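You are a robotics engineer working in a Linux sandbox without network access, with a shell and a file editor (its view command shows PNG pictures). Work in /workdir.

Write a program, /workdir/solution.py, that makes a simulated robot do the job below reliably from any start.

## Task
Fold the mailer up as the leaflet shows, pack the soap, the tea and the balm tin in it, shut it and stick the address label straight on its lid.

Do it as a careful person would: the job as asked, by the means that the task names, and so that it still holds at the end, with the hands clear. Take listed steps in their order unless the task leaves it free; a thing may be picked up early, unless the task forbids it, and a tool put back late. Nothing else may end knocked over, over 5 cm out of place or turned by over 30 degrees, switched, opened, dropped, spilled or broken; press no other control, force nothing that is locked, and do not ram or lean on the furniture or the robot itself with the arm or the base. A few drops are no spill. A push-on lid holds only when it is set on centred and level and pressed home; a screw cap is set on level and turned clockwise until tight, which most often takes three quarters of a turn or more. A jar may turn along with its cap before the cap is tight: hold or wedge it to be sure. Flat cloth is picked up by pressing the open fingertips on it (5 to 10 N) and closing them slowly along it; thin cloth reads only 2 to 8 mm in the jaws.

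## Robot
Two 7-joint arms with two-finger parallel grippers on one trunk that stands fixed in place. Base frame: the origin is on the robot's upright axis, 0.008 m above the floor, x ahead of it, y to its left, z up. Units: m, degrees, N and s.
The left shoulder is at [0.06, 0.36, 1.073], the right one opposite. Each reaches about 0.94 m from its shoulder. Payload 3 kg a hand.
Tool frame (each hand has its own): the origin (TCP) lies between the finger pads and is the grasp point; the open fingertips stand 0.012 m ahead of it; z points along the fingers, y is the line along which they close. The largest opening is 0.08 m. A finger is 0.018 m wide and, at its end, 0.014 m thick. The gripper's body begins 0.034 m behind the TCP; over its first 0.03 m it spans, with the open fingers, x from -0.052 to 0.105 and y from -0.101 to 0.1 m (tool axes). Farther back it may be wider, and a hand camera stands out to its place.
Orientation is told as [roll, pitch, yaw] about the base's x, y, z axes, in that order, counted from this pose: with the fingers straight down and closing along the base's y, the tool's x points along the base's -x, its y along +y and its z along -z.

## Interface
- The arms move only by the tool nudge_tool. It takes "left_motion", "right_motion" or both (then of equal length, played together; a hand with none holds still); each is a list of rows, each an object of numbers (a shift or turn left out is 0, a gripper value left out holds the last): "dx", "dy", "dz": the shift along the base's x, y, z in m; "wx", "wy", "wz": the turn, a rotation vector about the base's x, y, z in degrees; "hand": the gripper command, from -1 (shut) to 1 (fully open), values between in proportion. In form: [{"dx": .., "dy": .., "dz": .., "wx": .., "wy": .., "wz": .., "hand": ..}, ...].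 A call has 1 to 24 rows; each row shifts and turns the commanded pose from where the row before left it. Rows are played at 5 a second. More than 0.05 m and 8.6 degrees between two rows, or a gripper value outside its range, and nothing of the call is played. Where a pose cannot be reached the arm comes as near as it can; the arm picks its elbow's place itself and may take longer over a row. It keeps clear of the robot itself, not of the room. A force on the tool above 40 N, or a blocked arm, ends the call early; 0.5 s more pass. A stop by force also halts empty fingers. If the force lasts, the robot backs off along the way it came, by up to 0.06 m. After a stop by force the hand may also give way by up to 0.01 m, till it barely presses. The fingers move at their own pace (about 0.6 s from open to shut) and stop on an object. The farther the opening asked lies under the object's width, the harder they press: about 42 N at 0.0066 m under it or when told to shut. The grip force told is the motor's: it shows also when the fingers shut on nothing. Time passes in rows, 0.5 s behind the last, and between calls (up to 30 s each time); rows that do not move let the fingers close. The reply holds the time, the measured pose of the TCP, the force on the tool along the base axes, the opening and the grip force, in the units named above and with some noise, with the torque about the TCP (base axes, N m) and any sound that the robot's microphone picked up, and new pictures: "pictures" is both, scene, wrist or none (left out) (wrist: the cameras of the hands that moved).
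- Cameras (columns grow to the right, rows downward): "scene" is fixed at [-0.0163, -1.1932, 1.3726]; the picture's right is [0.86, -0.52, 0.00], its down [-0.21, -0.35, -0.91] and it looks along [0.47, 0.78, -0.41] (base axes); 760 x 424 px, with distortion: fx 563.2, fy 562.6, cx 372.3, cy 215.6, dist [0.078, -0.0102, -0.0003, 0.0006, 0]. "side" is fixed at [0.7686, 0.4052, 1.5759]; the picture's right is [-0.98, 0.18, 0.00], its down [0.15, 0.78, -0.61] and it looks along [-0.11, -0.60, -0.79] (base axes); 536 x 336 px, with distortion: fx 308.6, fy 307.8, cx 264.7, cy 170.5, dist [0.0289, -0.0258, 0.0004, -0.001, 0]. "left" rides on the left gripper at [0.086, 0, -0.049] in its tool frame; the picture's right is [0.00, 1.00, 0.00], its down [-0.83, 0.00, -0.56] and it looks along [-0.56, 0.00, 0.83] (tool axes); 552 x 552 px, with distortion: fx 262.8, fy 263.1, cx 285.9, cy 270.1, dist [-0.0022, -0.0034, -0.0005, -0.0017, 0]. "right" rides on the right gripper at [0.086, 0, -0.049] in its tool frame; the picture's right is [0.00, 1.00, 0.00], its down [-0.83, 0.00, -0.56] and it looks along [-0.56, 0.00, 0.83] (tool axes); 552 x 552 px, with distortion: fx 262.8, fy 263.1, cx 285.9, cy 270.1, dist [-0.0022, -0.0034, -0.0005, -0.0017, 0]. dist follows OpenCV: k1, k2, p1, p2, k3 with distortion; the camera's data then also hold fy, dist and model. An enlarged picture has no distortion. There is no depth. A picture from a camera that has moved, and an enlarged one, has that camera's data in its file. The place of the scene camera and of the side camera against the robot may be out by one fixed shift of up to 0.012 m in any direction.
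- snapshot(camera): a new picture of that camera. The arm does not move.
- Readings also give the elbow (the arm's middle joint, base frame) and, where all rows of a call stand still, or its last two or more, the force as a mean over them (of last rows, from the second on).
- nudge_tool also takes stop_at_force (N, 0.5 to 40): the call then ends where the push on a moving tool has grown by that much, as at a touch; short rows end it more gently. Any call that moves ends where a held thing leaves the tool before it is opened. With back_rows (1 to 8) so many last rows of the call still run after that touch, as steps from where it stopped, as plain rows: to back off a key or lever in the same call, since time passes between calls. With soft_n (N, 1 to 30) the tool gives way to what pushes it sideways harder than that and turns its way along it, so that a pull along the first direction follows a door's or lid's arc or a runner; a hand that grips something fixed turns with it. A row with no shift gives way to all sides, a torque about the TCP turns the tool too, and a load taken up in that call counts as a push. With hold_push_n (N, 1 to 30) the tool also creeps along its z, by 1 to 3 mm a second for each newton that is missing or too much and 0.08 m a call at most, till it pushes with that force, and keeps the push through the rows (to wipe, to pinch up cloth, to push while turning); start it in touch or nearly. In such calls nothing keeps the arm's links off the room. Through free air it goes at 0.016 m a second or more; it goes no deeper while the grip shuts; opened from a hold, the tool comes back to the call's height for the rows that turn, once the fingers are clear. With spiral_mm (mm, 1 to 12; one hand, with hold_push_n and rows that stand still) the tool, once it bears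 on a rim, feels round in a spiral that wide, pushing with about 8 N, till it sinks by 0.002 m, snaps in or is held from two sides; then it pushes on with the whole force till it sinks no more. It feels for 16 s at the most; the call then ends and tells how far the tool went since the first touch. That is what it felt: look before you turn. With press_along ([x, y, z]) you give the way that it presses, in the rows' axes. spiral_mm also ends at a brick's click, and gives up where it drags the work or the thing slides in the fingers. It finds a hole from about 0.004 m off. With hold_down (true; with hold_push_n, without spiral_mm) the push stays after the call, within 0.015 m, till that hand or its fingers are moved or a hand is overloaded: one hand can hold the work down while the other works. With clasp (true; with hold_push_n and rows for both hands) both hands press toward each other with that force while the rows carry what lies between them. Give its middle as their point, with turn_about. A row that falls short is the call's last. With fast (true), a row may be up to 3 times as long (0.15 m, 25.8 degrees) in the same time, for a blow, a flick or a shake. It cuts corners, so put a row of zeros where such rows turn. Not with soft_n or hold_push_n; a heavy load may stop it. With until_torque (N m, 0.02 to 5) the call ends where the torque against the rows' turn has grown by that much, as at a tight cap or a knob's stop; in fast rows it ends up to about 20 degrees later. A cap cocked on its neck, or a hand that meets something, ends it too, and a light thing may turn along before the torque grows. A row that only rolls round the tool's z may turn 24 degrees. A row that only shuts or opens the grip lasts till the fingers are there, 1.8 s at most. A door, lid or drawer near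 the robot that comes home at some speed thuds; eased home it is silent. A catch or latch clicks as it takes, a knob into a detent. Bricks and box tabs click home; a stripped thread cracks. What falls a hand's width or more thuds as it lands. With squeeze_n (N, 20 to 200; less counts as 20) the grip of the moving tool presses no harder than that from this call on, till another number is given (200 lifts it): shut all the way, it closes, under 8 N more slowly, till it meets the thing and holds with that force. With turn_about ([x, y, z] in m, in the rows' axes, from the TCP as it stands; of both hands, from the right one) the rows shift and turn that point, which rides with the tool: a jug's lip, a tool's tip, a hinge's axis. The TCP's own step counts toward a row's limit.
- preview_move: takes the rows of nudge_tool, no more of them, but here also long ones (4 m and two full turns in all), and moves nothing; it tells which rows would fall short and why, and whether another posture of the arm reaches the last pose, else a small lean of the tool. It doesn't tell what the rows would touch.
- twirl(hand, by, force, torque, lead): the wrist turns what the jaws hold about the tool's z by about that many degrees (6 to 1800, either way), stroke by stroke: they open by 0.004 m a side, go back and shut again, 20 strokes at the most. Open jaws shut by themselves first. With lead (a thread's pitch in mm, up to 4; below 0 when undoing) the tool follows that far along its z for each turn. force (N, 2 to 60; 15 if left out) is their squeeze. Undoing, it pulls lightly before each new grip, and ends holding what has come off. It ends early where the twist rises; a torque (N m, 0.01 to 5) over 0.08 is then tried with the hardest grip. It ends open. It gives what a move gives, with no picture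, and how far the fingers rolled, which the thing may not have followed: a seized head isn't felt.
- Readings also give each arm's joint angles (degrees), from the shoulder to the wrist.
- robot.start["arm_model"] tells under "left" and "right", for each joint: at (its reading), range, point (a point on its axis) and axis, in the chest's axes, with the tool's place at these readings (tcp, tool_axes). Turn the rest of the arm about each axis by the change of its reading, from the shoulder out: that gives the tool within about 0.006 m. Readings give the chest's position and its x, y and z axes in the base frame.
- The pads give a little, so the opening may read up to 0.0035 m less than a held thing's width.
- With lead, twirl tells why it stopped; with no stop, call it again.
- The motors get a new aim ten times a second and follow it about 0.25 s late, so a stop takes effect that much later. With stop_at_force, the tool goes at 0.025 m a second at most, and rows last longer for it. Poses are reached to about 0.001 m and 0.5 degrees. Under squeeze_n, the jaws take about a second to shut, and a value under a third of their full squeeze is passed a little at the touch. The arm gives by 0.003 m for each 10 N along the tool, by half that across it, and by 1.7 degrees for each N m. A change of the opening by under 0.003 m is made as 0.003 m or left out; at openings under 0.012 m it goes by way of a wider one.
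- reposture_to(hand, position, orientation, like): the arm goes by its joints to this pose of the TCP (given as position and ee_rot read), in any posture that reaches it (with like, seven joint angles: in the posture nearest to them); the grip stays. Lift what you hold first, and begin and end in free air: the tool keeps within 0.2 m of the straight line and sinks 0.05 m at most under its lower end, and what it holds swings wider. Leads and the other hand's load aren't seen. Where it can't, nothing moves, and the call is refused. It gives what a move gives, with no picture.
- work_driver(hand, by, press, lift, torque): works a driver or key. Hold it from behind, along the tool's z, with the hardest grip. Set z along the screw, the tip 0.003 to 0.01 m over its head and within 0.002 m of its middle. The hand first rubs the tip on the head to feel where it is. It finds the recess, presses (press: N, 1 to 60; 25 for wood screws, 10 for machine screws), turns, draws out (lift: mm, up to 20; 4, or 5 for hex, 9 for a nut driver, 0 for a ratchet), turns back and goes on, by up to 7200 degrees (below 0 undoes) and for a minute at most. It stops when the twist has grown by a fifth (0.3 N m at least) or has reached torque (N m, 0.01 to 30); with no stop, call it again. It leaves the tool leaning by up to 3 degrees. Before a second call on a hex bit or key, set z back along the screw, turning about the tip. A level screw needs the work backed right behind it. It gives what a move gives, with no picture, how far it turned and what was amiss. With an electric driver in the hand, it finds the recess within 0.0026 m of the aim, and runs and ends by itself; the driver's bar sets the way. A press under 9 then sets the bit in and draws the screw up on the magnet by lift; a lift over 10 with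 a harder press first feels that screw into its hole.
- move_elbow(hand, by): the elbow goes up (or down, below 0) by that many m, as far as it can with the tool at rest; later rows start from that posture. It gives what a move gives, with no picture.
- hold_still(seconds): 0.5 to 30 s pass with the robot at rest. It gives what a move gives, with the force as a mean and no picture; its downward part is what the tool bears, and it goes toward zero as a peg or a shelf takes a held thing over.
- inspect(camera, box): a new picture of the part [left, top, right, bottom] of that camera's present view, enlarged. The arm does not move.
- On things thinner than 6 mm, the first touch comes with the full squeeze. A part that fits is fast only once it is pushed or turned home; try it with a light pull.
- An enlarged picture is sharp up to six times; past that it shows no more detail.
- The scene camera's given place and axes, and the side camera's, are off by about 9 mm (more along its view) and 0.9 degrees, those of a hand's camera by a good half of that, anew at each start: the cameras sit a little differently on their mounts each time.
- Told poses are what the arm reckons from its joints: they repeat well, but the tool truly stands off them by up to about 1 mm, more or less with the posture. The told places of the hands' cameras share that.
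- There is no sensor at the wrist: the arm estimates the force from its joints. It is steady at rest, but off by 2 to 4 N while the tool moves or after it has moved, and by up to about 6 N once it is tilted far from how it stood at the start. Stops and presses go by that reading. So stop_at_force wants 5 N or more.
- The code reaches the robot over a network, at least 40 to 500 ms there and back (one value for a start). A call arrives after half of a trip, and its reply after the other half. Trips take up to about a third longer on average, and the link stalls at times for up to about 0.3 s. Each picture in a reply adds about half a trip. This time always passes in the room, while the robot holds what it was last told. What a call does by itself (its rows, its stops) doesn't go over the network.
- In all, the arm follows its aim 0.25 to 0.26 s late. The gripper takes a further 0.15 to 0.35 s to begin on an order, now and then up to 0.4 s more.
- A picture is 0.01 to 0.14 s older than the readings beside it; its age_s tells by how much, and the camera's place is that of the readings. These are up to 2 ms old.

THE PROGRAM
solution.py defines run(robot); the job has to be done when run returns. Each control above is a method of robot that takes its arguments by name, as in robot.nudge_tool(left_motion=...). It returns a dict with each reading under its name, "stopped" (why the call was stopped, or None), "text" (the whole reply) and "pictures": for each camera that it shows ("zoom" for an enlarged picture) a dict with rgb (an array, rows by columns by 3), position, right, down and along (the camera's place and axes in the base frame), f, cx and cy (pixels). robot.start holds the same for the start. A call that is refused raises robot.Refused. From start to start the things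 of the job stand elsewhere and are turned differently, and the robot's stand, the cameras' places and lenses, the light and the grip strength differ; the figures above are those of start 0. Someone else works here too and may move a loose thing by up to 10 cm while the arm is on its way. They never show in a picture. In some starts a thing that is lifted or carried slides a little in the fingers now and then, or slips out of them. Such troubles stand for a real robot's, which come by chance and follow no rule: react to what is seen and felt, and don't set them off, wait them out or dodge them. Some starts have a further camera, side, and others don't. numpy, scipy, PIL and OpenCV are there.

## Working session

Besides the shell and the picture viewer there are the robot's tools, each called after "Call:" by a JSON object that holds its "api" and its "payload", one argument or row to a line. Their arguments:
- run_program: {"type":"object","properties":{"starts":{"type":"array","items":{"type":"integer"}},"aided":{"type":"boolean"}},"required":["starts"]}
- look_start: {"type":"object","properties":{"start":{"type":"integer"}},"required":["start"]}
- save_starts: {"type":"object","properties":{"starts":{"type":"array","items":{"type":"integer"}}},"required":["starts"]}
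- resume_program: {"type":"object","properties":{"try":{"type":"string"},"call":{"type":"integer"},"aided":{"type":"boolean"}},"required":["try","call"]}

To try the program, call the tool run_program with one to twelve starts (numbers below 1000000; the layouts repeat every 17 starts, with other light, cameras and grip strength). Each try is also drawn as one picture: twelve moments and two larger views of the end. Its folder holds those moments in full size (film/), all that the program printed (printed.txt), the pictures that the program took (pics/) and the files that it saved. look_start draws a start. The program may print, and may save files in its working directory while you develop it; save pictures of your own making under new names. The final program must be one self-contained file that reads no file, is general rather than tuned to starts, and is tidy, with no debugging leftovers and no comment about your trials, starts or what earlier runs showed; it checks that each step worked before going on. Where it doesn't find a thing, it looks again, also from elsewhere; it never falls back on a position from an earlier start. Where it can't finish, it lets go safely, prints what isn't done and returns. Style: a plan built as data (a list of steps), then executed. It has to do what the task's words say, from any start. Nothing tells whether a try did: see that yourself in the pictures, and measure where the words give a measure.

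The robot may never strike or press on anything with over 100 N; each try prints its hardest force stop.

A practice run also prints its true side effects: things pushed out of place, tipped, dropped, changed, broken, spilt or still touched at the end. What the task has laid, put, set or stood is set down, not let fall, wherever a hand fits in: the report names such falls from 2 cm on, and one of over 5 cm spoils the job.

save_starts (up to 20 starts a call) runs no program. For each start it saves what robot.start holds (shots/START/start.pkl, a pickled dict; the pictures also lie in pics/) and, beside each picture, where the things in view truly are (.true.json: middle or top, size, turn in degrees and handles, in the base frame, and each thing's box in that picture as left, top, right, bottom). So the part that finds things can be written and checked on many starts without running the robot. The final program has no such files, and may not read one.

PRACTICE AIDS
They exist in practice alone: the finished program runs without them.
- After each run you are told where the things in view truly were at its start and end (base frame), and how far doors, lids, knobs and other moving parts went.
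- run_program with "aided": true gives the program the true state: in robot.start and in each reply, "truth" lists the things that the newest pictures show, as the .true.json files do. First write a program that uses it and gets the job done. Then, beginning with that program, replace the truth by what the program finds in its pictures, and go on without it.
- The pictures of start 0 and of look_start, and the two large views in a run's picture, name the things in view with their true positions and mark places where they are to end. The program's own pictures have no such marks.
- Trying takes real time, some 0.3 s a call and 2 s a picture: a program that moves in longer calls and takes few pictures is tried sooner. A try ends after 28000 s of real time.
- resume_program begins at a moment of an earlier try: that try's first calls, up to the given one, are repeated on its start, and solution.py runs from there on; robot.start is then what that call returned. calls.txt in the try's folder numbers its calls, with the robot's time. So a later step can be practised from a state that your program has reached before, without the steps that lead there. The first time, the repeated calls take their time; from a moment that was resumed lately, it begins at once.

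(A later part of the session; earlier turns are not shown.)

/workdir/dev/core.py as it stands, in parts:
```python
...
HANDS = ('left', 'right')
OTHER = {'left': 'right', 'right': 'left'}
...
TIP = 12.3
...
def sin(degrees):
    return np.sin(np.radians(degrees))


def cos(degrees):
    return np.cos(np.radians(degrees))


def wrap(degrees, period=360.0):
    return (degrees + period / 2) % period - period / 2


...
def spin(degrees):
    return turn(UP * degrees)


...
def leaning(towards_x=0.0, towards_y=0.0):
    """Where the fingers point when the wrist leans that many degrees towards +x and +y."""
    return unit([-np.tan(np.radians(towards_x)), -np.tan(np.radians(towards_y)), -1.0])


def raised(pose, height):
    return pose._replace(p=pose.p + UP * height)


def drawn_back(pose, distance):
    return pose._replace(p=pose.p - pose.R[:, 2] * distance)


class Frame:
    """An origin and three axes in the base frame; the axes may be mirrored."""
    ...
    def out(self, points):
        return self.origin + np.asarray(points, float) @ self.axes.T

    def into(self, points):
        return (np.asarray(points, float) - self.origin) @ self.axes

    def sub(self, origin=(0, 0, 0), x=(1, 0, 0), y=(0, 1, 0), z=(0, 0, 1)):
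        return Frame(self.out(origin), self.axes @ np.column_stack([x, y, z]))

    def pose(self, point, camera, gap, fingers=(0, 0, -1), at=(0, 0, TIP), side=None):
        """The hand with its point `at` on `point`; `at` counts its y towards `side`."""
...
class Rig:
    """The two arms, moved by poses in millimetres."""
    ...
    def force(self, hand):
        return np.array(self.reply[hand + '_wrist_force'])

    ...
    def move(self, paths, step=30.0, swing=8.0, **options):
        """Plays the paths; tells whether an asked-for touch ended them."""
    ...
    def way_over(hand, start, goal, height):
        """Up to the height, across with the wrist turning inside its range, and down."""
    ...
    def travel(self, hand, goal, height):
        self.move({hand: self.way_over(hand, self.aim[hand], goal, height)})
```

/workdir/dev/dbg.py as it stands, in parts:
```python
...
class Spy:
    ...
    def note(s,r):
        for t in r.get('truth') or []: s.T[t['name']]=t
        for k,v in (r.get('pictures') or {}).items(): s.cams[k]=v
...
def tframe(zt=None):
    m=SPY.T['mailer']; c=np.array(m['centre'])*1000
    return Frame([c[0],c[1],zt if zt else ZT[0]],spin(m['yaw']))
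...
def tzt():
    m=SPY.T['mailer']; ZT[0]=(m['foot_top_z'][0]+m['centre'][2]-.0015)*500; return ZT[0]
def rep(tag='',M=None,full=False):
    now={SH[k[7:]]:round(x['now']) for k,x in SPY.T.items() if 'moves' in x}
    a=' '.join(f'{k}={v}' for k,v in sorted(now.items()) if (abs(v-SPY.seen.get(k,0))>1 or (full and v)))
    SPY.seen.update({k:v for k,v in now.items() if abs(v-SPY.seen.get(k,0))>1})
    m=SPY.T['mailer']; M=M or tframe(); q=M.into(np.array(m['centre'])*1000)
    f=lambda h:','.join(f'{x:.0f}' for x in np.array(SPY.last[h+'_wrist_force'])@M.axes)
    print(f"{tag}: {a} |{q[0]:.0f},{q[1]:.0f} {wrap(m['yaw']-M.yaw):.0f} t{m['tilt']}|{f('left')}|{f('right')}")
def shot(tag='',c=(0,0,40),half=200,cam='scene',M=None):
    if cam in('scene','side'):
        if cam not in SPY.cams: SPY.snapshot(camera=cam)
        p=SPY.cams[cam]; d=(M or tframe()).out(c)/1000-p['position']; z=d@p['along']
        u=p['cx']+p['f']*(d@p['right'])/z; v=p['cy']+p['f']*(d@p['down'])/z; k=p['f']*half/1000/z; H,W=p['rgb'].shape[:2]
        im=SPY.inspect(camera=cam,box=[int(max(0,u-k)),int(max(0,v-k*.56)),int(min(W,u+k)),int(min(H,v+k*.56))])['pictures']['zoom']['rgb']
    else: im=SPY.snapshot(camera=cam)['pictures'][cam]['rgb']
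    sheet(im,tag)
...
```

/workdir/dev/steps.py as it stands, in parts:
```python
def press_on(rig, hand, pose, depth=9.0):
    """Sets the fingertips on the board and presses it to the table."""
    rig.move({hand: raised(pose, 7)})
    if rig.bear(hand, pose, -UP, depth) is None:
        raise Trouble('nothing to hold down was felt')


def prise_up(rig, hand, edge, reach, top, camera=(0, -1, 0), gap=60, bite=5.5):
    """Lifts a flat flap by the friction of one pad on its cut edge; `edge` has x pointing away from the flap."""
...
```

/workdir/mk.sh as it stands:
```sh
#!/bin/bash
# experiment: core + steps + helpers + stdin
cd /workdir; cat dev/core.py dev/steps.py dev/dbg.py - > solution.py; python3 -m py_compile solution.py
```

View /workdir/runs/030_start15/sheet.png

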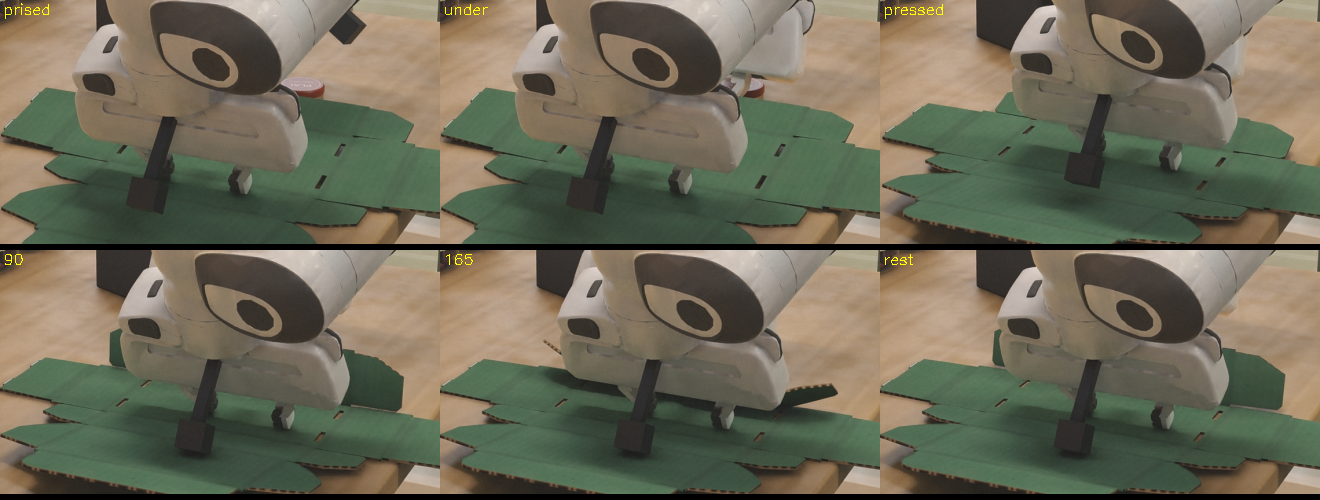

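```bash
cd /workdir; cat >> dev/steps.py <<'EOF'


def flat_hold(M, u, v, lean):
    return M.pose((u, v, 3), (0, np.sign(lean), 0), 60, leaning(0, lean), (9, 0, TIP))


def fold_front(rig, M, A, B):
    zt = M.origin[2]
    rig.travel(A, raised(flat_hold(M, 0, 75, 25), 30), zt + 150)
    press_on(rig, A, flat_hold(M, 0, 75, 25), 10)
    prise_up(rig, B, M.sub((22, -106.6, 0), (0, -1, 0), (1, 0, 0)), 155, 90)
    H = M.sub((0, -52.5, 1.5), (0, -1, 0), (1, 0, 0))

    def tip(out, height):
        return H.pose((out, 22, height), (1, 0, 0), 50, leaning(29), (-8.5, 0, TIP))

    def push(angle):
        return tip(42 * cos(angle) + 1.5 * sin(angle), max(9.5, 42 * sin(angle) - 1.5 * cos(angle)))

    rig.travel(B, tip(75, 12), zt + 100)
    rig.move({B: tip(48, 9.5)})
    rig.move({A: [raised(rig.aim[A], 35), raised(flat_hold(M, -22, 10, 25), 25)]}, step=10)
    press_on(rig, A, flat_hold(M, -22, 10, 25), 10)
    rig.move({B: [push(angle) for angle in [*range(15, 76, 10), *range(65, 14, -10)]]})
    rep('F1')
    rig.move({A: [raised(rig.aim[A], 25), raised(flat_hold(M, -22, 28, 28), 15)]}, step=10)
    press_on(rig, A, flat_hold(M, -22, 28, 28), 10)
    rig.move({B: [push(angle) for angle in range(20, 151, 10)]})
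    rep('F2')
    rig.move({B: [push(angle) for angle in range(140, 49, -10)]})
    rig.move({hand: raised(rig.aim[hand], 120) for hand in HANDS})
    rep('F')
EOF
cat > /tmp/e.py <<'EOF'
def run(robot):
    rig=Rig(Spy(robot)); zt=tzt(); M=tframe()
    A='left' if M.axes[1,1]>0 else 'right'; B=OTHER[A]; su=np.sign(M.axes[0,0])
    fold_front(rig,M.sub(x=(su,0,0)),A,B); print('call',SPY.n)
    M0=tframe(); M=M0.sub(x=(su,0,0))
    H=M.sub((0,52.5,1.5),(0,1,0),(1,0,0))
    def fork(a,out=0):
        lean=np.interp(a,(10,90,120,155),(25,0,0,-12))
        if a<=90:
            return H.pose((203*cos(a)+1.5*sin(a)+out,65,203*sin(a)),(0,1,0),80,leaning(lean),(0,40,TIP-np.interp(a,(10,90),(14,44))),side=(1,0,0))
        return H.pose((203*cos(a)+1.5*sin(a),65,203*sin(a)-1.5*cos(a)),(0,1,0),80,leaning(lean),(0,40-46.3*np.tan(np.radians(a-90+lean))-np.interp(a,(90,125),(0,7)),-34+np.interp(a,(90,105),(2,0))),side=(1,0,0))
    rig.travel(A,fork(6,25),zt+150)
    hold=flat_hold(M,-55,-15,-20)
    rig.travel(B,raised(hold,30),zt+150); press_on(rig,B,hold,9); rep('held',M0)
    rig.move({A:[fork(a) for a in range(6,91,6)]}); rep(90,M0); shot(90,M=M,half=350,c=(0,0,100))
    rig.move({A:[fork(a) for a in (96,102,108,112)]}); rep(112,M0); shot(112,M=M,half=350,c=(0,0,100))
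    rig.move({B:raised(hold,3)},step=2); rep('let go',M0)
    up=drawn_back(hold,70); rig.move({B:[up,up._replace(p=up.p+M.axes@(-60,-200,40))]}); rep('away',M0)
    for a in (124,136,148,154):
        rig.move({A:[fork(x) for x in (a-4,a)]},step=12); rep(a,M0)
    shot(154,M=M,half=350,c=(0,0,100))
    for a in (130,106,82,58):
        rig.move({A:[fork(x) for x in range(a+18,a-1,-6)]},step=12); rep(a,M0)
    rig.move({A:drawn_back(rig.aim[A],80)}); rep('end',M0,True); print(SPY.n); shot('end',M=M,half=350,c=(0,0,100))
EOF
./mk.sh < /tmp/e.py
```

```text
(no output)
```

Call:
{"api": "run_program", "payload": {
  "starts": [15],
  "aided": true
}}

```text
start 15: the program ran to its end; ended at 80 s after 43 calls; force stops 0; side effects: none; picture: runs/031_start15/film.png
truly, at the start (base frame, m): mailer middle [0.647, -0.155, 0.733], turned -1.0 degrees; soap middle [0.563, 0.153, 0.743], turned -77.0 degrees; mailer inside top [0.648, -0.151, 0.735], turned -1.0 degrees; tea middle [0.764, 0.209, 0.743], turned -60.0 degrees; balm tin middle [0.639, -0.331, 0.742], turned 17.0 degrees; address label middle [0.814, -0.453, 0.807], turned -118.0 degrees; mailer left front ear middle [0.524, -0.232, 0.733], turned to -0.0 degrees (shut 90.0, open 0.0); mailer left inner wall middle [0.455, -0.153, 0.733], turned to -0.0 degrees (shut 90.0, open 0.0); mailer left wall top middle [0.486, -0.153, 0.733], turned to -0.0 degrees (shut 90.0, open 0.0); mailer left outer wall middle [0.516, -0.153, 0.733], turned to -0.0 degrees (shut 90.0, open 0.0); mailer left lid wing middle [0.538, 0.005, 0.733], turned to 0.0 degrees (shut 90.0, open 0.0); mailer left back ear middle [0.526, -0.075, 0.733], turned to 0.0 degrees (shut 90.0, open 0.0); mailer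 front wall middle [0.646, -0.235, 0.733], turned to -0.0 degrees (shut 90.0, open 0.0); mailer tuck flap middle [0.651, 0.078, 0.733], turned to -0.0 degrees (shut 90.0, open 0.0); mailer lid middle [0.65, 0.003, 0.733], turned to -0.0 degrees (shut 90.0, open 0.0); mailer back wall middle [0.649, -0.075, 0.733], turned to -0.0 degrees (shut 90.0, open 0.0)
truly, at the end (base frame, m): mailer middle [0.62, -0.224, 0.765], turned -14.0 degrees; soap middle [0.563, 0.153, 0.743], turned -77.0 degrees; mailer inside top [0.621, -0.221, 0.764], turned -14.0 degrees; tea middle [0.764, 0.209, 0.743], turned -60.0 degrees; balm tin middle [0.639, -0.332, 0.742], turned 17.0 degrees; address label middle [0.814, -0.453, 0.807], turned -118.0 degrees; mailer front wall middle [0.612, -0.257, 0.823], turned to 70.3 degrees (shut 90.0, open 0.0); mailer left front ear middle [0.493, -0.228, 0.822], turned to -0.7 degrees (shut 90.0, open 0.0); mailer left outer wall middle [0.493, -0.193, 0.765], turned to 0.1 degrees (shut 90.0, open 0.0); mailer right front ear middle [0.731, -0.288, 0.822], turned to -0.7 degrees (shut 90.0, open 0.0); mailer left wall top middle [0.463, -0.185, 0.765], turned to -0.0 degrees (shut 90.0, open 0.0); mailer left inner wall middle [0.434, -0.178, 0.765], turned to -0.0 degrees (shut 90.0, open 0.0); mailer right outer wall middle [0.747, -0.256, 0.765], turned to 0.0 degrees (shut 90.0, open 0.0); mailer back wall middle [0.637, -0.157, 0.733], turned to 36.6 degrees (shut 90.0, open 0.0); mailer left back ear middle [0.518, -0.129, 0.733], turned to 0.1 degrees (shut 90.0, open 0.0); mailer right wall top middle [0.777, -0.264, 0.765], turned to -0.1 degrees (shut 90.0, open 0.0)
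truly, parts that move: mailer left front ear turns from 90 (shut) to 0 (open) degrees: -0 at the start, -8.3 to -0 on the way, -0.7 at the end; mailer left inner wall turns from 90 (shut) to 0 (open) degrees: -0 at the start, -0 to -0 on the way, -0 at the end; mailer left wall top turns from 90 (shut) to 0 (open) degrees: -0 at the start, -0 to -0 on the way, -0 at the end; mailer left outer wall turns from 90 (shut) to 0 (open) degrees: -0 at the start, -0 to 3.2 on the way, 0.1 at the end; mailer left lid wing turns from 90 (shut) to 0 (open) degrees: 0 at the start, 0 to 0.1 on the way, 0.1 at the end; mailer left back ear turns from 90 (shut) to 0 (open) degrees: 0 at the start, 0 to 0.1 on the way, 0.1 at the end; mailer front wall turns from 90 (shut) to 0 (open) degrees: -0 at the start, -0 to 139.7 on the way, 70.3 at the end; mailer tuck flap turns from 90 (shut) to 0 (open) degrees: -0 at the start, -0 to 2.2 on the way, 1.2 at the end
in 0.0 0.48512678321660024:  |0,0 0 t0|-5,2,20|-1,-8,2
up: B=32 F=8 LO=3 RO=3 |0,0 0 t33|-5,4,20|1,-10,3
off: B=11 F=1 |0,0 0 t11|-4,4,20|0,-0,-0
F1: F=30 LO=1 RO=1 |0,0 0 t0|-2,4,18|0,1,1
F2: F=140 LFe=-8 RFe=-8 |0,0 0 t0|-1,3,20|-3,-9,10
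F: F=71 LFe=-1 RFe=-1 |0,0 0 t10|2,1,2|-0,1,-1
call 21
held: B=9 |0,-1 0 t0|0,0,3|-8,-3,24
  >>27 left hand out of reach, approached as far as the arm can: row 15 (row 15: the arm is stretched; short by 0.021 m and 2.0 degrees)
90: B=76 Lid=10 Tk=2 |0,-1 0 t0|2,1,0|-7,-3,25
  >>29 left hand out of reach, approached as far as the arm can: row 1 (row 1: the arm is stretched; short by 0.014 m and 0.0 degrees)
112:  |0,-1 0 t0|-1,3,0|-7,-3,25
let go: B=68 Lid=7 |-3,-18 -5 t3|0,2,1|-0,-0,1
away: B=45 Lid=2 |-22,-65 -12 t11|0,1,0|0,2,0
  >>33 left hand out of reach, approached as far as the arm can: row 1 (row 1: the arm is stretched; short by 0.008 m and 0.0 degrees)
124:  |-24,-69 -13 t11|0,1,0|0,2,0
  >>34 left hand out of reach, approached as far as the arm can: row 1 (row 1: the arm is stretched; short by 0.009 m and 1.0 degrees)
136:  |-26,-72 -13 t10|2,-0,1|0,1,1
  >>35 left hand out of reach, approached as far as the arm can: row 1 (row 1: the arm is stretched; short by 0.009 m and 1.0 degrees)
148:  |-29,-78 -13 t9|3,-0,-2|0,0,0
  >>36 left hand out of reach, approached as far as the arm can: row 2 (row 2: the arm is stretched; short by 0.011 m and 1.0 degrees)
154:  |-33,-85 -14 t7|4,1,-1|0,-0,0
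130: B=37 Lid=0 |-30,-72 -14 t37|0,-1,1|-0,-0,1
106:  |-30,-72 -14 t37|2,-0,-0|0,-0,1
82:  |-30,-72 -14 t37|1,1,1|0,-0,0
58:  |-30,-72 -14 t37|1,0,1|0,-1,0
end: B=37 F=70 LFe=-1 RFe=-1 Tk=1 |-30,-72 -14 t37|4,2,1|1,-0,1
42
```

```bash
cd /workdir; cat > /tmp/e.py <<'EOF'
def run(robot):
    rig=Rig(Spy(robot)); zt=tzt()
    def drag(shift,rot,lean,lag,step):
        M=tframe(); c=M.out((0,45,3)); a0=-rot/2
        def pose(h,t):
            s=1 if h=='left' else -1
            F=Frame(c+np.array([*shift,0])*t,spin(a0+rot*t))
            return F.pose((0,s*75,0),(0,s,0),0,leaning(0,s*lean),(9,0,TIP))
        rig.move({h:rig.way_over(h,rig.aim[h],raised(pose(h,0),12),zt+60) for h in HANDS})
        rig.move({h:raised(pose(h,0),-lag) for h in HANDS},step=4)
        rig.move({h:[raised(pose(h,t),-lag) for t in np.linspace(0,1,9)[1:]] for h in HANDS},step=step)
        f=[round(rig.force(h)[2]) for h in HANDS]
        rig.move({h:raised(pose(h,1),15) for h in HANDS},step=8)
        N=tframe(); print(shift,rot,'lean',lean,'lag',lag,'step',step,f,(N.out((0,45,3))-c)[:2],round(wrap(N.yaw-M.yaw)))
    drag((0,40),0,15,4,8); drag((0,-40),0,15,4,20); drag((0,0),20,15,4,8); drag((0,0),-20,15,7,8); drag((-30,0),0,15,2,8); drag((30,0),0,0,4,8)
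EOF
./mk.sh < /tmp/e.py
```

```text
(no output)
```

Call:
{"api": "run_program", "payload": {
  "starts": [2,24,46],
  "aided": true
}}

```text
start 2: the program crashed; ended at 9 s after 3 calls; force stops 1, the hardest at 43 N; side effects: order box is still touched; order box back is still touched; picture: runs/032_start2/film.png
truly, at the start (base frame, m): mailer middle [0.414, 0.06, 0.749], turned -94.0 degrees; soap middle [0.577, 0.354, 0.758], turned -23.0 degrees; mailer inside top [0.418, 0.06, 0.75], turned -94.0 degrees; tea middle [0.57, 0.253, 0.758], turned -89.0 degrees; balm tin middle [0.618, -0.204, 0.758], turned 29.0 degrees; address label middle [0.512, -0.326, 0.822], turned -103.0 degrees; label feeder middle [0.551, -0.335, 0.785], turned -103.0 degrees; mailer left back ear middle [0.501, 0.176, 0.749], turned to 0.0 degrees (shut 90.0, open 0.0); mailer left inner wall middle [0.428, 0.252, 0.749], turned to 0.0 degrees (shut 90.0, open 0.0); mailer left wall top middle [0.426, 0.221, 0.749], turned to 0.0 degrees (shut 90.0, open 0.0); mailer left outer wall middle [0.424, 0.191, 0.749], turned to -0.0 degrees (shut 90.0, open 0.0); mailer left lid wing middle [0.581, 0.159, 0.749], turned to 0.0 degrees (shut 90.0, open 0.0); mailer right lid wing middle [0.564, -0.064, 0.749], turned to 0.0 degrees (shut 90.0, open 0.0); mailer left front ear middle [0.345, 0.189, 0.749], turned to -0.0 degrees (shut 90.0, open 0.0); mailer back wall middle [0.494, 0.054, 0.749], turned to -0.0 degrees (shut 90.0, open 0.0); mailer lid middle [0.572, 0.048, 0.749], turned to -0.0 degrees (shut 90.0, open 0.0)
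truly, at the end (base frame, m): mailer middle [0.416, 0.097, 0.749], turned -94.0 degrees; soap middle [0.577, 0.354, 0.758], turned -23.0 degrees; mailer inside top [0.42, 0.097, 0.75], turned -94.0 degrees; tea middle [0.57, 0.253, 0.758], turned -89.0 degrees; balm tin middle [0.618, -0.204, 0.758], turned 29.0 degrees; address label middle [0.512, -0.326, 0.822], turned -103.0 degrees; mailer right back ear middle [0.485, -0.031, 0.749], turned to 0.0 degrees (shut 90.0, open 0.0); mailer left back ear middle [0.503, 0.214, 0.749], turned to 0.0 degrees (shut 90.0, open 0.0); mailer left outer wall middle [0.425, 0.228, 0.749], turned to 0.1 degrees (shut 90.0, open 0.0); mailer back wall middle [0.495, 0.091, 0.749], turned to -0.0 degrees (shut 90.0, open 0.0); mailer right outer wall middle [0.406, -0.034, 0.749], turned to 0.1 degrees (shut 90.0, open 0.0); mailer left wall top middle [0.428, 0.258, 0.749], turned to 0.0 degrees (shut 90.0, open 0.0); mailer right wall top middle [0.403, -0.064, 0.749], turned to 0.0 degrees (shut 90.0, open 0.0); mailer right lid wing middle [0.566, -0.026, 0.749], turned to 0.0 degrees (shut 90.0, open 0.0); mailer left inner wall middle [0.43, 0.289, 0.749], turned to -0.0 degrees (shut 90.0, open 0.0); mailer left lid wing middle [0.582, 0.197, 0.749], turned to 0.0 degrees (shut 90.0, open 0.0)
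truly, parts that move: mailer left back ear turns from 90 (shut) to 0 (open) degrees: 0 at the start, 0 to 0 on the way, 0 at the end; mailer left inner wall turns from 90 (shut) to 0 (open) degrees: 0 at the start, 0 to 0 on the way, -0 at the end; mailer left wall top turns from 90 (shut) to 0 (open) degrees: 0 at the start, 0 to 0 on the way, 0 at the end; mailer left outer wall turns from 90 (shut) to 0 (open) degrees: -0 at the start, -0 to 0.1 on the way, 0.1 at the end; mailer left lid wing turns from 90 (shut) to 0 (open) degrees: 0 at the start, 0 to 0 on the way, 0 at the end; mailer right lid wing turns from 90 (shut) to 0 (open) degrees: 0 at the start, 0 to 0 on the way, 0 at the end; mailer left front ear turns from 90 (shut) to 0 (open) degrees: -0 at the start, -0 to -0 on the way, -0 at the end; mailer back wall turns from 90 (shut) to 0 (open) degrees: -0 at the start, -0 to -0 on the way, -0 at the end
  >>3 stopped in row 8 (right hand): the force on the tool passed its limit at 43 N (the readings are from after the stop); the commande
Traceback (most recent call last):
  File "solution.py", line 312, in run
    drag((0,40),0,15,4,8); drag((0,-40),0,15,4,20); drag((0,0),20,15,4,8); drag((0,0),-20,15,7,8); drag((-30,0),0,15,2,8); drag((30,0),0,0,4,8)
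    ~~~~^^^^^^^^^^^^^^^^^
  File "solution.py", line 308, in drag
    rig.move({h:[raised(pose(h,t),-lag) for t in np.linspace(0,1,9)[1:]] for h in HANDS},step=step)
    ~~~~~~~~^^^^^^^^^^^^^^^^^^^^^^^^^^^^^^^^^^^^^^^^^^^^^^^^^^^^^^^^^^^^^^^^^^^^^^^^^^^^^^^^^^^^^^^
  File "solution.py", line 151, in move
    raise Trouble(self.reply['stopped'])
<run_path>.Trouble: stopped in row 8 (right hand): the force on the tool passed its limit at 43 N (the readings are from after the stop); the commanded pose is now the measured one

start 24: the program ran to its end; ended at 44 s after 24 calls; force stops 0; side effects: none; picture: runs/032_start24/film.png
truly, at the start (base frame, m): mailer middle [0.73, -0.053, 0.743], turned 115.0 degrees; soap middle [0.497, 0.368, 0.752], turned -31.0 degrees; mailer inside top [0.726, -0.054, 0.744], turned 115.0 degrees; tea middle [0.704, 0.217, 0.752], turned -63.0 degrees; balm tin middle [0.493, -0.37, 0.752], turned 41.0 degrees; address label middle [0.669, -0.365, 0.816], turned -61.0 degrees; mailer left lid wing middle [0.634, -0.222, 0.743], turned to 0.0 degrees (shut 90.0, open 0.0); mailer tuck flap middle [0.519, -0.152, 0.743], turned to -0.0 degrees (shut 90.0, open 0.0); mailer lid middle [0.587, -0.12, 0.743], turned to -0.0 degrees (shut 90.0, open 0.0); label feeder middle [0.705, -0.345, 0.779], turned -61.0 degrees; mailer right inner wall middle [0.648, 0.121, 0.743], turned to 0.0 degrees (shut 90.0, open 0.0); mailer left back ear middle [0.711, -0.197, 0.743], turned to 0.0 degrees (shut 90.0, open 0.0); mailer right wall top middle [0.661, 0.094, 0.743], turned to 0.0 degrees (shut 90.0, open 0.0); mailer right back ear middle [0.607, 0.025, 0.743], turned to 0.0 degrees (shut 90.0, open 0.0);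 mailer back wall middle [0.658, -0.087, 0.743], turned to -0.0 degrees (shut 90.0, open 0.0); mailer right outer wall middle [0.674, 0.066, 0.743], turned to -0.0 degrees (shut 90.0, open 0.0)
truly, at the end (base frame, m): mailer middle [0.73, -0.056, 0.743], turned 116.0 degrees; soap middle [0.497, 0.368, 0.752], turned -31.0 degrees; mailer inside top [0.726, -0.058, 0.744], turned 116.0 degrees; tea middle [0.703, 0.227, 0.752], turned -74.0 degrees; balm tin middle [0.493, -0.37, 0.752], turned 41.0 degrees; address label middle [0.669, -0.365, 0.816], turned -61.0 degrees; mailer back wall middle [0.658, -0.091, 0.743], turned to -0.0 degrees (shut 90.0, open 0.0); mailer left back ear middle [0.714, -0.201, 0.743], turned to 0.1 degrees (shut 90.0, open 0.0); mailer right outer wall middle [0.672, 0.062, 0.743], turned to 0.0 degrees (shut 90.0, open 0.0); mailer right back ear middle [0.605, 0.02, 0.743], turned to 0.2 degrees (shut 90.0, open 0.0); mailer left outer wall middle [0.788, -0.173, 0.743], turned to 0.0 degrees (shut 90.0, open 0.0); mailer left lid wing middle [0.636, -0.226, 0.743], turned to 0.1 degrees (shut 90.0, open 0.0); mailer right wall top middle [0.659, 0.09, 0.743], turned to 0.0 degrees (shut 90.0, open 0.0); mailer lid middle [0.588, -0.126, 0.743], turned to 0.0 degrees (shut 90.0, open 0.0); mailer front wall middle [0.802, -0.021, 0.743], turned to 0.0 degrees (shut 90.0, open 0.0); mailer right front ear middle [0.747, 0.089, 0.743], turned to 0.0 degrees (shut 90.0, open 0.0)
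truly, parts that move: mailer left lid wing turns from 90 (shut) to 0 (open) degrees: 0 at the start, 0 to 0.1 on the way, 0.1 at the end; mailer tuck flap turns from 90 (shut) to 0 (open) degrees: -0 at the start, -0 to -0 on the way, -0 at the end; mailer lid turns from 90 (shut) to 0 (open) degrees: -0 at the start, -0 to 0.1 on the way, 0 at the end; mailer right inner wall turns from 90 (shut) to 0 (open) degrees: 0 at the start, 0 to 0 on the way, 0 at the end; mailer left back ear turns from 90 (shut) to 0 (open) degrees: 0 at the start, 0 to 0.1 on the way, 0.1 at the end; mailer right wall top turns from 90 (shut) to 0 (open) degrees: 0 at the start, 0 to 0 on the way, 0 at the end; mailer right back ear turns from 90 (shut) to 0 (open) degrees: 0 at the start, 0 to 0.2 on the way, 0.2 at the end; mailer back wall turns from 90 (shut) to 0 (open) degrees: -0 at the start, -0 to -0 on the way, -0 at the end
(0, 40) 0 lean 15 lag 4 step 8 [8, 7] [ 2.3 34.3] 1
(0, -40) 0 lean 15 lag 4 step 20 [5, 6] [  1. -36.] 0
(0, 0) 20 lean 15 lag 4 step 8 [5, 7] [-1.5 -0.4] 11
(0, 0) -20 lean 15 lag 7 step 8 [12, 8] [-1.5 -0.6] -11
(-30, 0) 0 lean 15 lag 2 step 8 [4, 2] [-28.   0.] 0
(30, 0) 0 lean 0 lag 4 step 8 [8, 8] [28. -1.] 0

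start 46: the program ran to its end; ended at 47 s after 24 calls; force stops 0; side effects: none; picture: runs/032_start46/film.png
truly, at the start (base frame, m): mailer middle [0.611, -0.223, 0.732], turned 154.0 degrees; soap middle [0.533, 0.028, 0.741], turned -64.0 degrees; mailer inside top [0.609, -0.227, 0.733], turned 154.0 degrees; tea middle [0.615, 0.195, 0.741], turned -162.0 degrees; balm tin middle [0.495, -0.636, 0.741], turned -111.0 degrees; address label middle [0.724, -0.475, 0.806], turned -127.0 degrees; mailer tuck flap middle [0.509, -0.433, 0.732], turned to -0.0 degrees (shut 90.0, open 0.0); mailer right lid wing middle [0.441, -0.318, 0.732], turned to 0.0 degrees (shut 90.0, open 0.0); mailer lid middle [0.542, -0.366, 0.732], turned to -0.0 degrees (shut 90.0, open 0.0); mailer right front ear middle [0.534, -0.099, 0.732], turned to -0.0 degrees (shut 90.0, open 0.0); mailer right inner wall middle [0.438, -0.139, 0.732], turned to 0.0 degrees (shut 90.0, open 0.0); mailer right wall top middle [0.465, -0.153, 0.732], turned to 0.0 degrees (shut 90.0, open 0.0); mailer right outer wall middle [0.493, -0.166, 0.732], turned to -0.0 degrees (shut 90.0, open 0.0); mailer right back ear middle [0.466, -0.24, 0.732], turned to 0.0 degrees (shut 90.0, open 0.0); mailer back wall middle [0.576, -0.295, 0.732], turned to -0.0 degrees (shut 90.0, open 0.0); mailer left lid wing middle [0.642, -0.415, 0.732], turned to 0.0 degrees (shut 90.0, open 0.0)
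truly, at the end (base frame, m): mailer middle [0.613, -0.227, 0.732], turned 153.0 degrees; soap middle [0.533, 0.028, 0.741], turned -64.0 degrees; mailer inside top [0.612, -0.231, 0.734], turned 153.0 degrees; tea middle [0.615, 0.195, 0.741], turned -162.0 degrees; balm tin middle [0.495, -0.636, 0.741], turned -111.0 degrees; address label middle [0.724, -0.475, 0.806], turned -127.0 degrees; mailer back wall middle [0.578, -0.299, 0.732], turned to -0.0 degrees (shut 90.0, open 0.0); mailer lid middle [0.543, -0.369, 0.732], turned to 0.0 degrees (shut 90.0, open 0.0); mailer front wall middle [0.649, -0.156, 0.732], turned to 0.0 degrees (shut 90.0, open 0.0); mailer left back ear middle [0.688, -0.352, 0.732], turned to 0.1 degrees (shut 90.0, open 0.0); mailer left lid wing middle [0.642, -0.419, 0.732], turned to 0.1 degrees (shut 90.0, open 0.0); mailer right outer wall middle [0.496, -0.168, 0.732], turned to 0.0 degrees (shut 90.0, open 0.0); mailer right front ear middle [0.539, -0.102, 0.732], turned to 0.0 degrees (shut 90.0, open 0.0); mailer right back ear middle [0.468, -0.242, 0.732], turned to 0.1 degrees (shut 90.0, open 0.0); mailer tuck flap middle [0.509, -0.436, 0.732], turned to 0.0 degrees (shut 90.0, open 0.0); mailer right wall top middle [0.469, -0.155, 0.732], turned to 0.0 degrees (shut 90.0, open 0.0)
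truly, parts that move: mailer tuck flap turns from 90 (shut) to 0 (open) degrees: -0 at the start, -0 to -0 on the way, 0 at the end; mailer right lid wing turns from 90 (shut) to 0 (open) degrees: 0 at the start, 0 to 0.1 on the way, 0.1 at the end; mailer lid turns from 90 (shut) to 0 (open) degrees: -0 at the start, -0 to -0 on the way, 0 at the end; mailer right front ear turns from 90 (shut) to 0 (open) degrees: -0 at the start, -0 to -0 on the way, 0 at the end; mailer right inner wall turns from 90 (shut) to 0 (open) degrees: 0 at the start, 0 to 0 on the way, 0 at the end; mailer right wall top turns from 90 (shut) to 0 (open) degrees: 0 at the start, 0 to 0 on the way, 0 at the end; mailer right outer wall turns from 90 (shut) to 0 (open) degrees: -0 at the start, -0 to -0 on the way, 0 at the end; mailer right back ear turns from 90 (shut) to 0 (open) degrees: 0 at the start, 0 to 0.1 on the way, 0.1 at the end
(0, 40) 0 lean 15 lag 4 step 8 [8, 6] [ 1. 37.] 0
(0, -40) 0 lean 15 lag 4 step 20 [8, 6] [  1. -38.] 0
(0, 0) 20 lean 15 lag 4 step 8 [7, 9] [5.3 0.2] 10
(0, 0) -20 lean 15 lag 7 step 8 [15, 10] [-5.3 -1.2] -10
(-30, 0) 0 lean 15 lag 2 step 8 [4, 2] [-25.7  -0.6] -1
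(30, 0) 0 lean 0 lag 4 step 8 [10, 10] [25. -1.] 0
```

```bash
cd /workdir
cat > tools/ortho.py <<'EOF'
import numpy as np, cv2, pickle, json, sys
out=[]
for s in range(17):
    st=pickle.load(open(f'shots/{s}/start.pkl','rb'))
    T={}
    for c in st['pictures']:
        for t in json.load(open(f'shots/{s}/pics/000_{c}.true.json'))['things']: T[t['name']]=t
    zt=T['mailer']['foot_top_z'][0]
    X,Y=np.meshgrid(np.arange(1.2,.15,-.006),np.arange(.75,-1.0,-.006),indexing='ij')
    p=st['pictures']['side' if 'side' in st['pictures'] else 'scene']
    d=np.dstack([X,Y,X*0+zt])-p['position']; z=d@p['along']
    im=cv2.remap(p['rgb'],(p['cx']+p['f']*(d@p['right'])/z).astype('f4'),(p['cy']+p['f']*(d@p['down'])/z).astype('f4'),1)
    for y in (-.4,0,.4): cv2.line(im,(int((.75-y)/.006),0),(int((.75-y)/.006),200),(255,255,255),1)
    for x in (.4,.8): cv2.line(im,(0,int((1.2-x)/.006)),(300,int((1.2-x)/.006)),(255,255,255),1)
    cv2.putText(im,str(s),(3,14),0,.5,(255,255,0),1); out.append(im)
    if 'leaflet' in T: print(s,{k:v for k,v in T['leaflet'].items() if k!='box'})
out.append(im*0)
cv2.imwrite('/tmp/m.png',np.vstack([np.hstack((out+[im*0]*2)[i:i+5]) for i in range(0,20,5)])[...,::-1])
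print([ (k,type(v)) for k,v in p.items()])
EOF
python3 tools/ortho.py
```

```text
3 {'name': 'leaflet', 'centre': [0.816, 0.218, 0.865], 'size': [0.42, 0.193, 0.265], 'yaw': -75.0, 'tilt': 0, 'foot_top_z': [0.732, 0.998]}
10 {'name': 'leaflet', 'centre': [0.845, 0.16, 0.87], 'size': [0.42, 0.193, 0.265], 'yaw': -94.0, 'tilt': 0, 'foot_top_z': [0.737, 1.003]}
[('position', <class 'numpy.ndarray'>), ('right', <class 'numpy.ndarray'>), ('down', <class 'numpy.ndarray'>), ('along', <class 'numpy.ndarray'>), ('f', <class 'float'>), ('cx', <class 'float'>), ('cy', <class 'float'>), ('fy', <class 'float'>), ('dist', <class 'numpy.ndarray'>), ('model', <class 'str'>), ('age_s', <class 'float'>), ('rgb', <class 'numpy.ndarray'>)]
```

View /tmp/m.png

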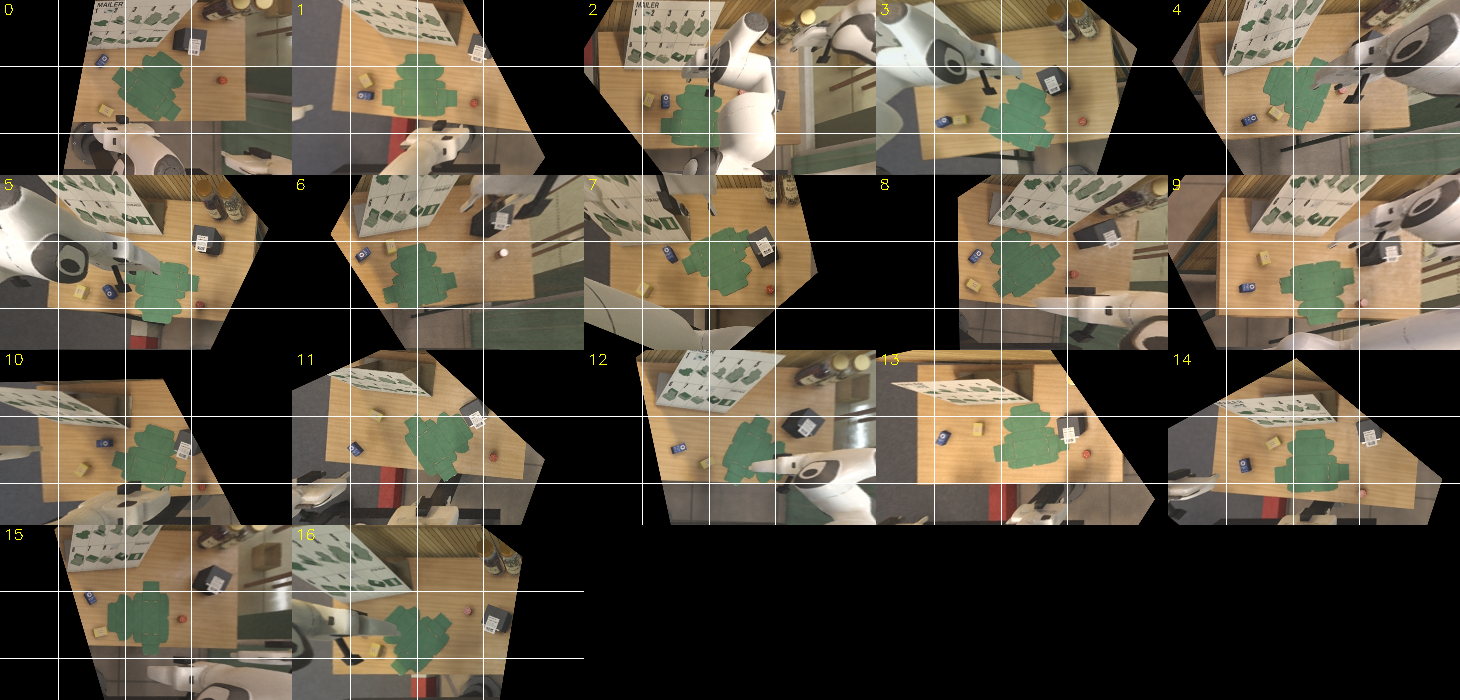

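```bash
cd /workdir; cat >> dev/steps.py <<'EOF'


HALF_OUTLINE = [(0, -96), (12, -106.6), (99, -106.6), (122, -103.5), (147.3, -89), (147.3, -53.5), (216.7, -46), (216.7, 46),
                (147.3, 53.5), (147.3, 89), (122, 103.5), (92.3, 107.3), (121, 128), (137, 153), (137, 185), (86.5, 204),
                (86.5, 236), (80, 251), (65, 257)]
OUTLINE = np.float32(HALF_OUTLINE + [(-u, v) for u, v in HALF_OUTLINE[:0:-1]])


def drag_blank(rig, look, spot, yaw, edge):
    """Slides the flat blank under two fingertips till its middle lies on the spot."""
    for _ in range(12):
        M = look()
        middle = M.out((0, 50, 3))
        shift, angle = np.append(spot - middle[:2], 0), wrap(yaw - M.yaw)
        print('drag', shift, angle)
        if np.linalg.norm(shift) < 12 and abs(angle) < 5:
            return
        sweep = np.clip(angle * 1.3, -70, 70)
        paths = {}
        for hand, side in zip(HANDS, (1, -1)):
            way = spin(-sweep / 2) @ (0, side, 0)
            radius = max(r for r in range(50, 150, 5) if r == 50 or (
                cv2.pointPolygonTest(OUTLINE, tuple(M.into(middle + way * r)[:2]), True) > 24 and (middle + way * r)[0] > edge + 20))
            paths[hand] = [Frame(middle + shift * 1.1 * part, spin(sweep * (part - 0.5))).pose(
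                (0, side * radius, -3.5), (0, side, 0), 0, leaning(0, side * 10), (9, 0, TIP)) for part in np.linspace(0, 1, 9)]
        rig.move({hand: rig.way_over(hand, rig.aim[hand], raised(path[0], 15), M.origin[2] + 70) for hand, path in paths.items()})
        rig.move({hand: path[0] for hand, path in paths.items()}, step=4)
        rig.move(paths, step=12)
        rig.move({hand: raised(path[-1], 30) for hand, path in paths.items()}, step=10)


def fold_back(rig, M, A, B):
    zt = M.origin[2]
    H = M.sub((0, 52.5, 1.5), (0, 1, 0), (1, 0, 0))

    def fork(angle, out=0):
        lean = np.interp(angle, (10, 90, 120, 155), (25, 0, 0, -12))
        fingers = leaning(lean, np.interp(angle, (115, 150), (0, -12)))
        if angle <= 90:
            at = (0, 40, TIP - np.interp(angle, (10, 90), (14, 44)))
        else:
            at = (0, 40 - 46.3 * np.tan(np.radians(angle - 90 + lean)) - np.interp(angle, (90, 125), (0, 7)),
                  -34 + np.interp(angle, (90, 105, 115, 150), (2, 0, 0, 4)))
        return H.pose((203 * cos(angle) + 1.5 * sin(angle) + out, 65, 203 * sin(angle)), (0, 1, 0), 80, fingers, at, side=(1, 0, 0))

    rig.travel(A, fork(6, 25), zt + 150)
    hold = flat_hold(M, -55, -15, -20)
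    rig.travel(B, raised(hold, 30), zt + 150)
    press_on(rig, B, hold, 8)
    rep('held', M)
    rig.move({A: [fork(angle) for angle in [*range(6, 109, 6), 112]]})
    rep(112, M)
    rig.move({B: raised(hold, 3)}, step=2)
    rep('let go', M)
    up = drawn_back(hold, 70)
    rig.move({B: [up, up._replace(p=up.p + M.axes @ (-60, -200, 40))]})
    rep('away', M)
    for a in (124, 136, 148, 154):
        rig.move({A: [fork(x) for x in (a - 4, a)]}, step=12)
        rep(a, M)
    shot(154, M=M, half=350, c=(0, 0, 100))
    for a in (130, 106, 82, 58):
        rig.move({A: [fork(x) for x in range(a + 18, a - 1, -6)]}, step=12)
        rep(a, M)
    rig.move({A: drawn_back(rig.aim[A], 80)})
EOF
cat > /tmp/e.py <<'EOF'
def run(robot):
    rig=Rig(Spy(robot)); zt=tzt()
    drag_blank(rig,tframe,np.array([605,70]),0,500); print('call',SPY.n)
    fold_front(rig,tframe(),'left','right'); print('call',SPY.n)
    M=tframe(); fold_back(rig,M,'left','right'); rep('end',M,True); print(SPY.n); shot('end',M=M,half=350,c=(0,0,100))
EOF
./mk.sh < /tmp/e.py
```

```text
(no output)
```

Call:
{"api": "run_program", "payload": {
  "starts": [15],
  "aided": true
}}

```text
start 15: the program crashed; ended at 8 s after 3 calls; force stops 1, the hardest at 40 N; side effects: order box lid is still touched; picture: runs/033_start15/film.png
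truly, at the start (base frame, m): mailer middle [0.647, -0.155, 0.733], turned -1.0 degrees; soap middle [0.563, 0.153, 0.743], turned -77.0 degrees; mailer inside top [0.648, -0.151, 0.735], turned -1.0 degrees; tea middle [0.764, 0.209, 0.743], turned -60.0 degrees; balm tin middle [0.639, -0.331, 0.742], turned 17.0 degrees; address label middle [0.814, -0.453, 0.807], turned -118.0 degrees; mailer left front ear middle [0.524, -0.232, 0.733], turned to -0.0 degrees (shut 90.0, open 0.0); mailer left inner wall middle [0.455, -0.153, 0.733], turned to -0.0 degrees (shut 90.0, open 0.0); mailer left wall top middle [0.486, -0.153, 0.733], turned to -0.0 degrees (shut 90.0, open 0.0); mailer left outer wall middle [0.516, -0.153, 0.733], turned to -0.0 degrees (shut 90.0, open 0.0); mailer left lid wing middle [0.538, 0.005, 0.733], turned to 0.0 degrees (shut 90.0, open 0.0); mailer left back ear middle [0.526, -0.075, 0.733], turned to 0.0 degrees (shut 90.0, open 0.0); mailer front wall middle [0.646, -0.235, 0.733], turned to -0.0 degrees (shut 90.0, open 0.0); mailer tuck flap middle [0.651, 0.078, 0.733], turned to -0.0 degrees (shut 90.0, open 0.0); mailer lid middle [0.65, 0.003, 0.733], turned to -0.0 degrees (shut 90.0, open 0.0); mailer back wall middle [0.649, -0.075, 0.733], turned to -0.0 degrees (shut 90.0, open 0.0)
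truly, at the end (base frame, m): mailer middle [0.642, -0.106, 0.733], turned 0.0 degrees; soap middle [0.553, 0.187, 0.743], turned -75.0 degrees; mailer inside top [0.642, -0.102, 0.735], turned 0.0 degrees; tea middle [0.764, 0.209, 0.743], turned -60.0 degrees; balm tin middle [0.639, -0.331, 0.742], turned 17.0 degrees; address label middle [0.814, -0.453, 0.807], turned -118.0 degrees; mailer front wall middle [0.642, -0.186, 0.733], turned to 0.0 degrees (shut 90.0, open 0.0); mailer lid middle [0.641, 0.052, 0.733], turned to 0.0 degrees (shut 90.0, open 0.0); mailer tuck flap middle [0.641, 0.127, 0.733], turned to 0.1 degrees (shut 90.0, open 0.0); mailer left lid wing middle [0.529, 0.053, 0.733], turned to 0.0 degrees (shut 90.0, open 0.0); mailer back wall middle [0.641, -0.026, 0.733], turned to -0.0 degrees (shut 90.0, open 0.0); mailer left front ear middle [0.519, -0.185, 0.733], turned to 0.1 degrees (shut 90.0, open 0.0); mailer right lid wing middle [0.753, 0.054, 0.733], turned to 0.0 degrees (shut 90.0, open 0.0); mailer right front ear middle [0.765, -0.184, 0.733], turned to 0.1 degrees (shut 90.0, open 0.0); mailer left outer wall middle [0.511, -0.106, 0.733], turned to 0.0 degrees (shut 90.0, open 0.0); mailer right outer wall middle [0.773, -0.106, 0.733], turned to 0.0 degrees (shut 90.0, open 0.0)
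truly, parts that move: mailer left front ear turns from 90 (shut) to 0 (open) degrees: -0 at the start, -0 to 0.1 on the way, 0.1 at the end; mailer left inner wall turns from 90 (shut) to 0 (open) degrees: -0 at the start, -0 to -0 on the way, -0 at the end; mailer left wall top turns from 90 (shut) to 0 (open) degrees: -0 at the start, -0 to -0 on the way, -0 at the end; mailer left outer wall turns from 90 (shut) to 0 (open) degrees: -0 at the start, -0 to -0 on the way, 0 at the end; mailer left lid wing turns from 90 (shut) to 0 (open) degrees: 0 at the start, 0 to 0 on the way, 0 at the end; mailer left back ear turns from 90 (shut) to 0 (open) degrees: 0 at the start, 0 to 0 on the way, 0 at the end; mailer front wall turns from 90 (shut) to 0 (open) degrees: -0 at the start, -0 to -0 on the way, 0 at the end; mailer tuck flap turns from 90 (shut) to 0 (open) degrees: -0 at the start, -0 to 0.1 on the way, 0.1 at the end
drag [-42.9 175.    0. ] 1.0
  >>3 stopped in row 10 (right hand): the force on the tool passed its limit at 40 N (the readings are from after the stop); the command
Traceback (most recent call last):
  File "solution.py", line 365, in run
    drag_blank(rig,tframe,np.array([605,70]),0,500); print('call',SPY.n)
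    ~~~~~~~~~~^^^^^^^^^^^^^^^^^^^^^^^^^^^^^^^^^^^^^
  File "solution.py", line 278, in drag_blank
    rig.move(paths, step=12)
    ~~~~~~~~^^^^^^^^^^^^^^^^
  File "solution.py", line 151, in move
    raise Trouble(self.reply['stopped'])
<run_path>.Trouble: stopped in row 10 (right hand): the force on the tool passed its limit at 40 N (the readings are from after the stop); the commanded pose is now the measured one
```

```bash
cd /workdir; cat > /tmp/e2.py <<'EOF'
def run(robot):
    rig=Rig(robot); Spy(robot); zt=tzt()
    def trial(name,yaw,lx,ly,gap):
        stops=[]; fol=[]
        for k in range(12):
            SPY.note(rig.reply); M=tframe(); c=M.out((0,50,3)); goal=np.array([640,-105+(35 if k%2==0 else -35),c[2]])
            def pose(h,t):
                s=1 if h=='left' else -1
                F=Frame(c+(goal-c)*t+[0,s*130,0],spin(yaw))
                return F.pose((0,0,0),(0,s,0),gap,leaning(lx,s*ly),(9,gap/2+13,TIP),side=(1,0,0))
            try:
                rig.move({h:rig.way_over(h,rig.aim[h],raised(pose(h,0),8),zt+25) for h in HANDS})
                rig.move({h:[raised(pose(h,0),0),raised(pose(h,0),-3.5),raised(pose(h,1),-3.5),raised(pose(h,1),10)] for h in HANDS},step=8)
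                SPY.note(rig.reply); fol.append((tframe().out((0,50,3))-c)[1]/(goal-c)[1])
            except Trouble as e:
                e=str(e); stops.append(f"{k}{e[e.index('(')+1]}{e.split('limit at ')[-1][:2]}")
        print(name,stops,np.round(np.mean(fol),2))
    trial('lean y',0,0,10,0); trial('yawed',20,0,10,0); trial('lean x',0,10,0,0); trial('corner',0,10,10,0); trial('flat',0,0,0,0); trial('open lean',0,0,10,20)
EOF
./mk.sh < /tmp/e2.py
```

```text
(no output)
```

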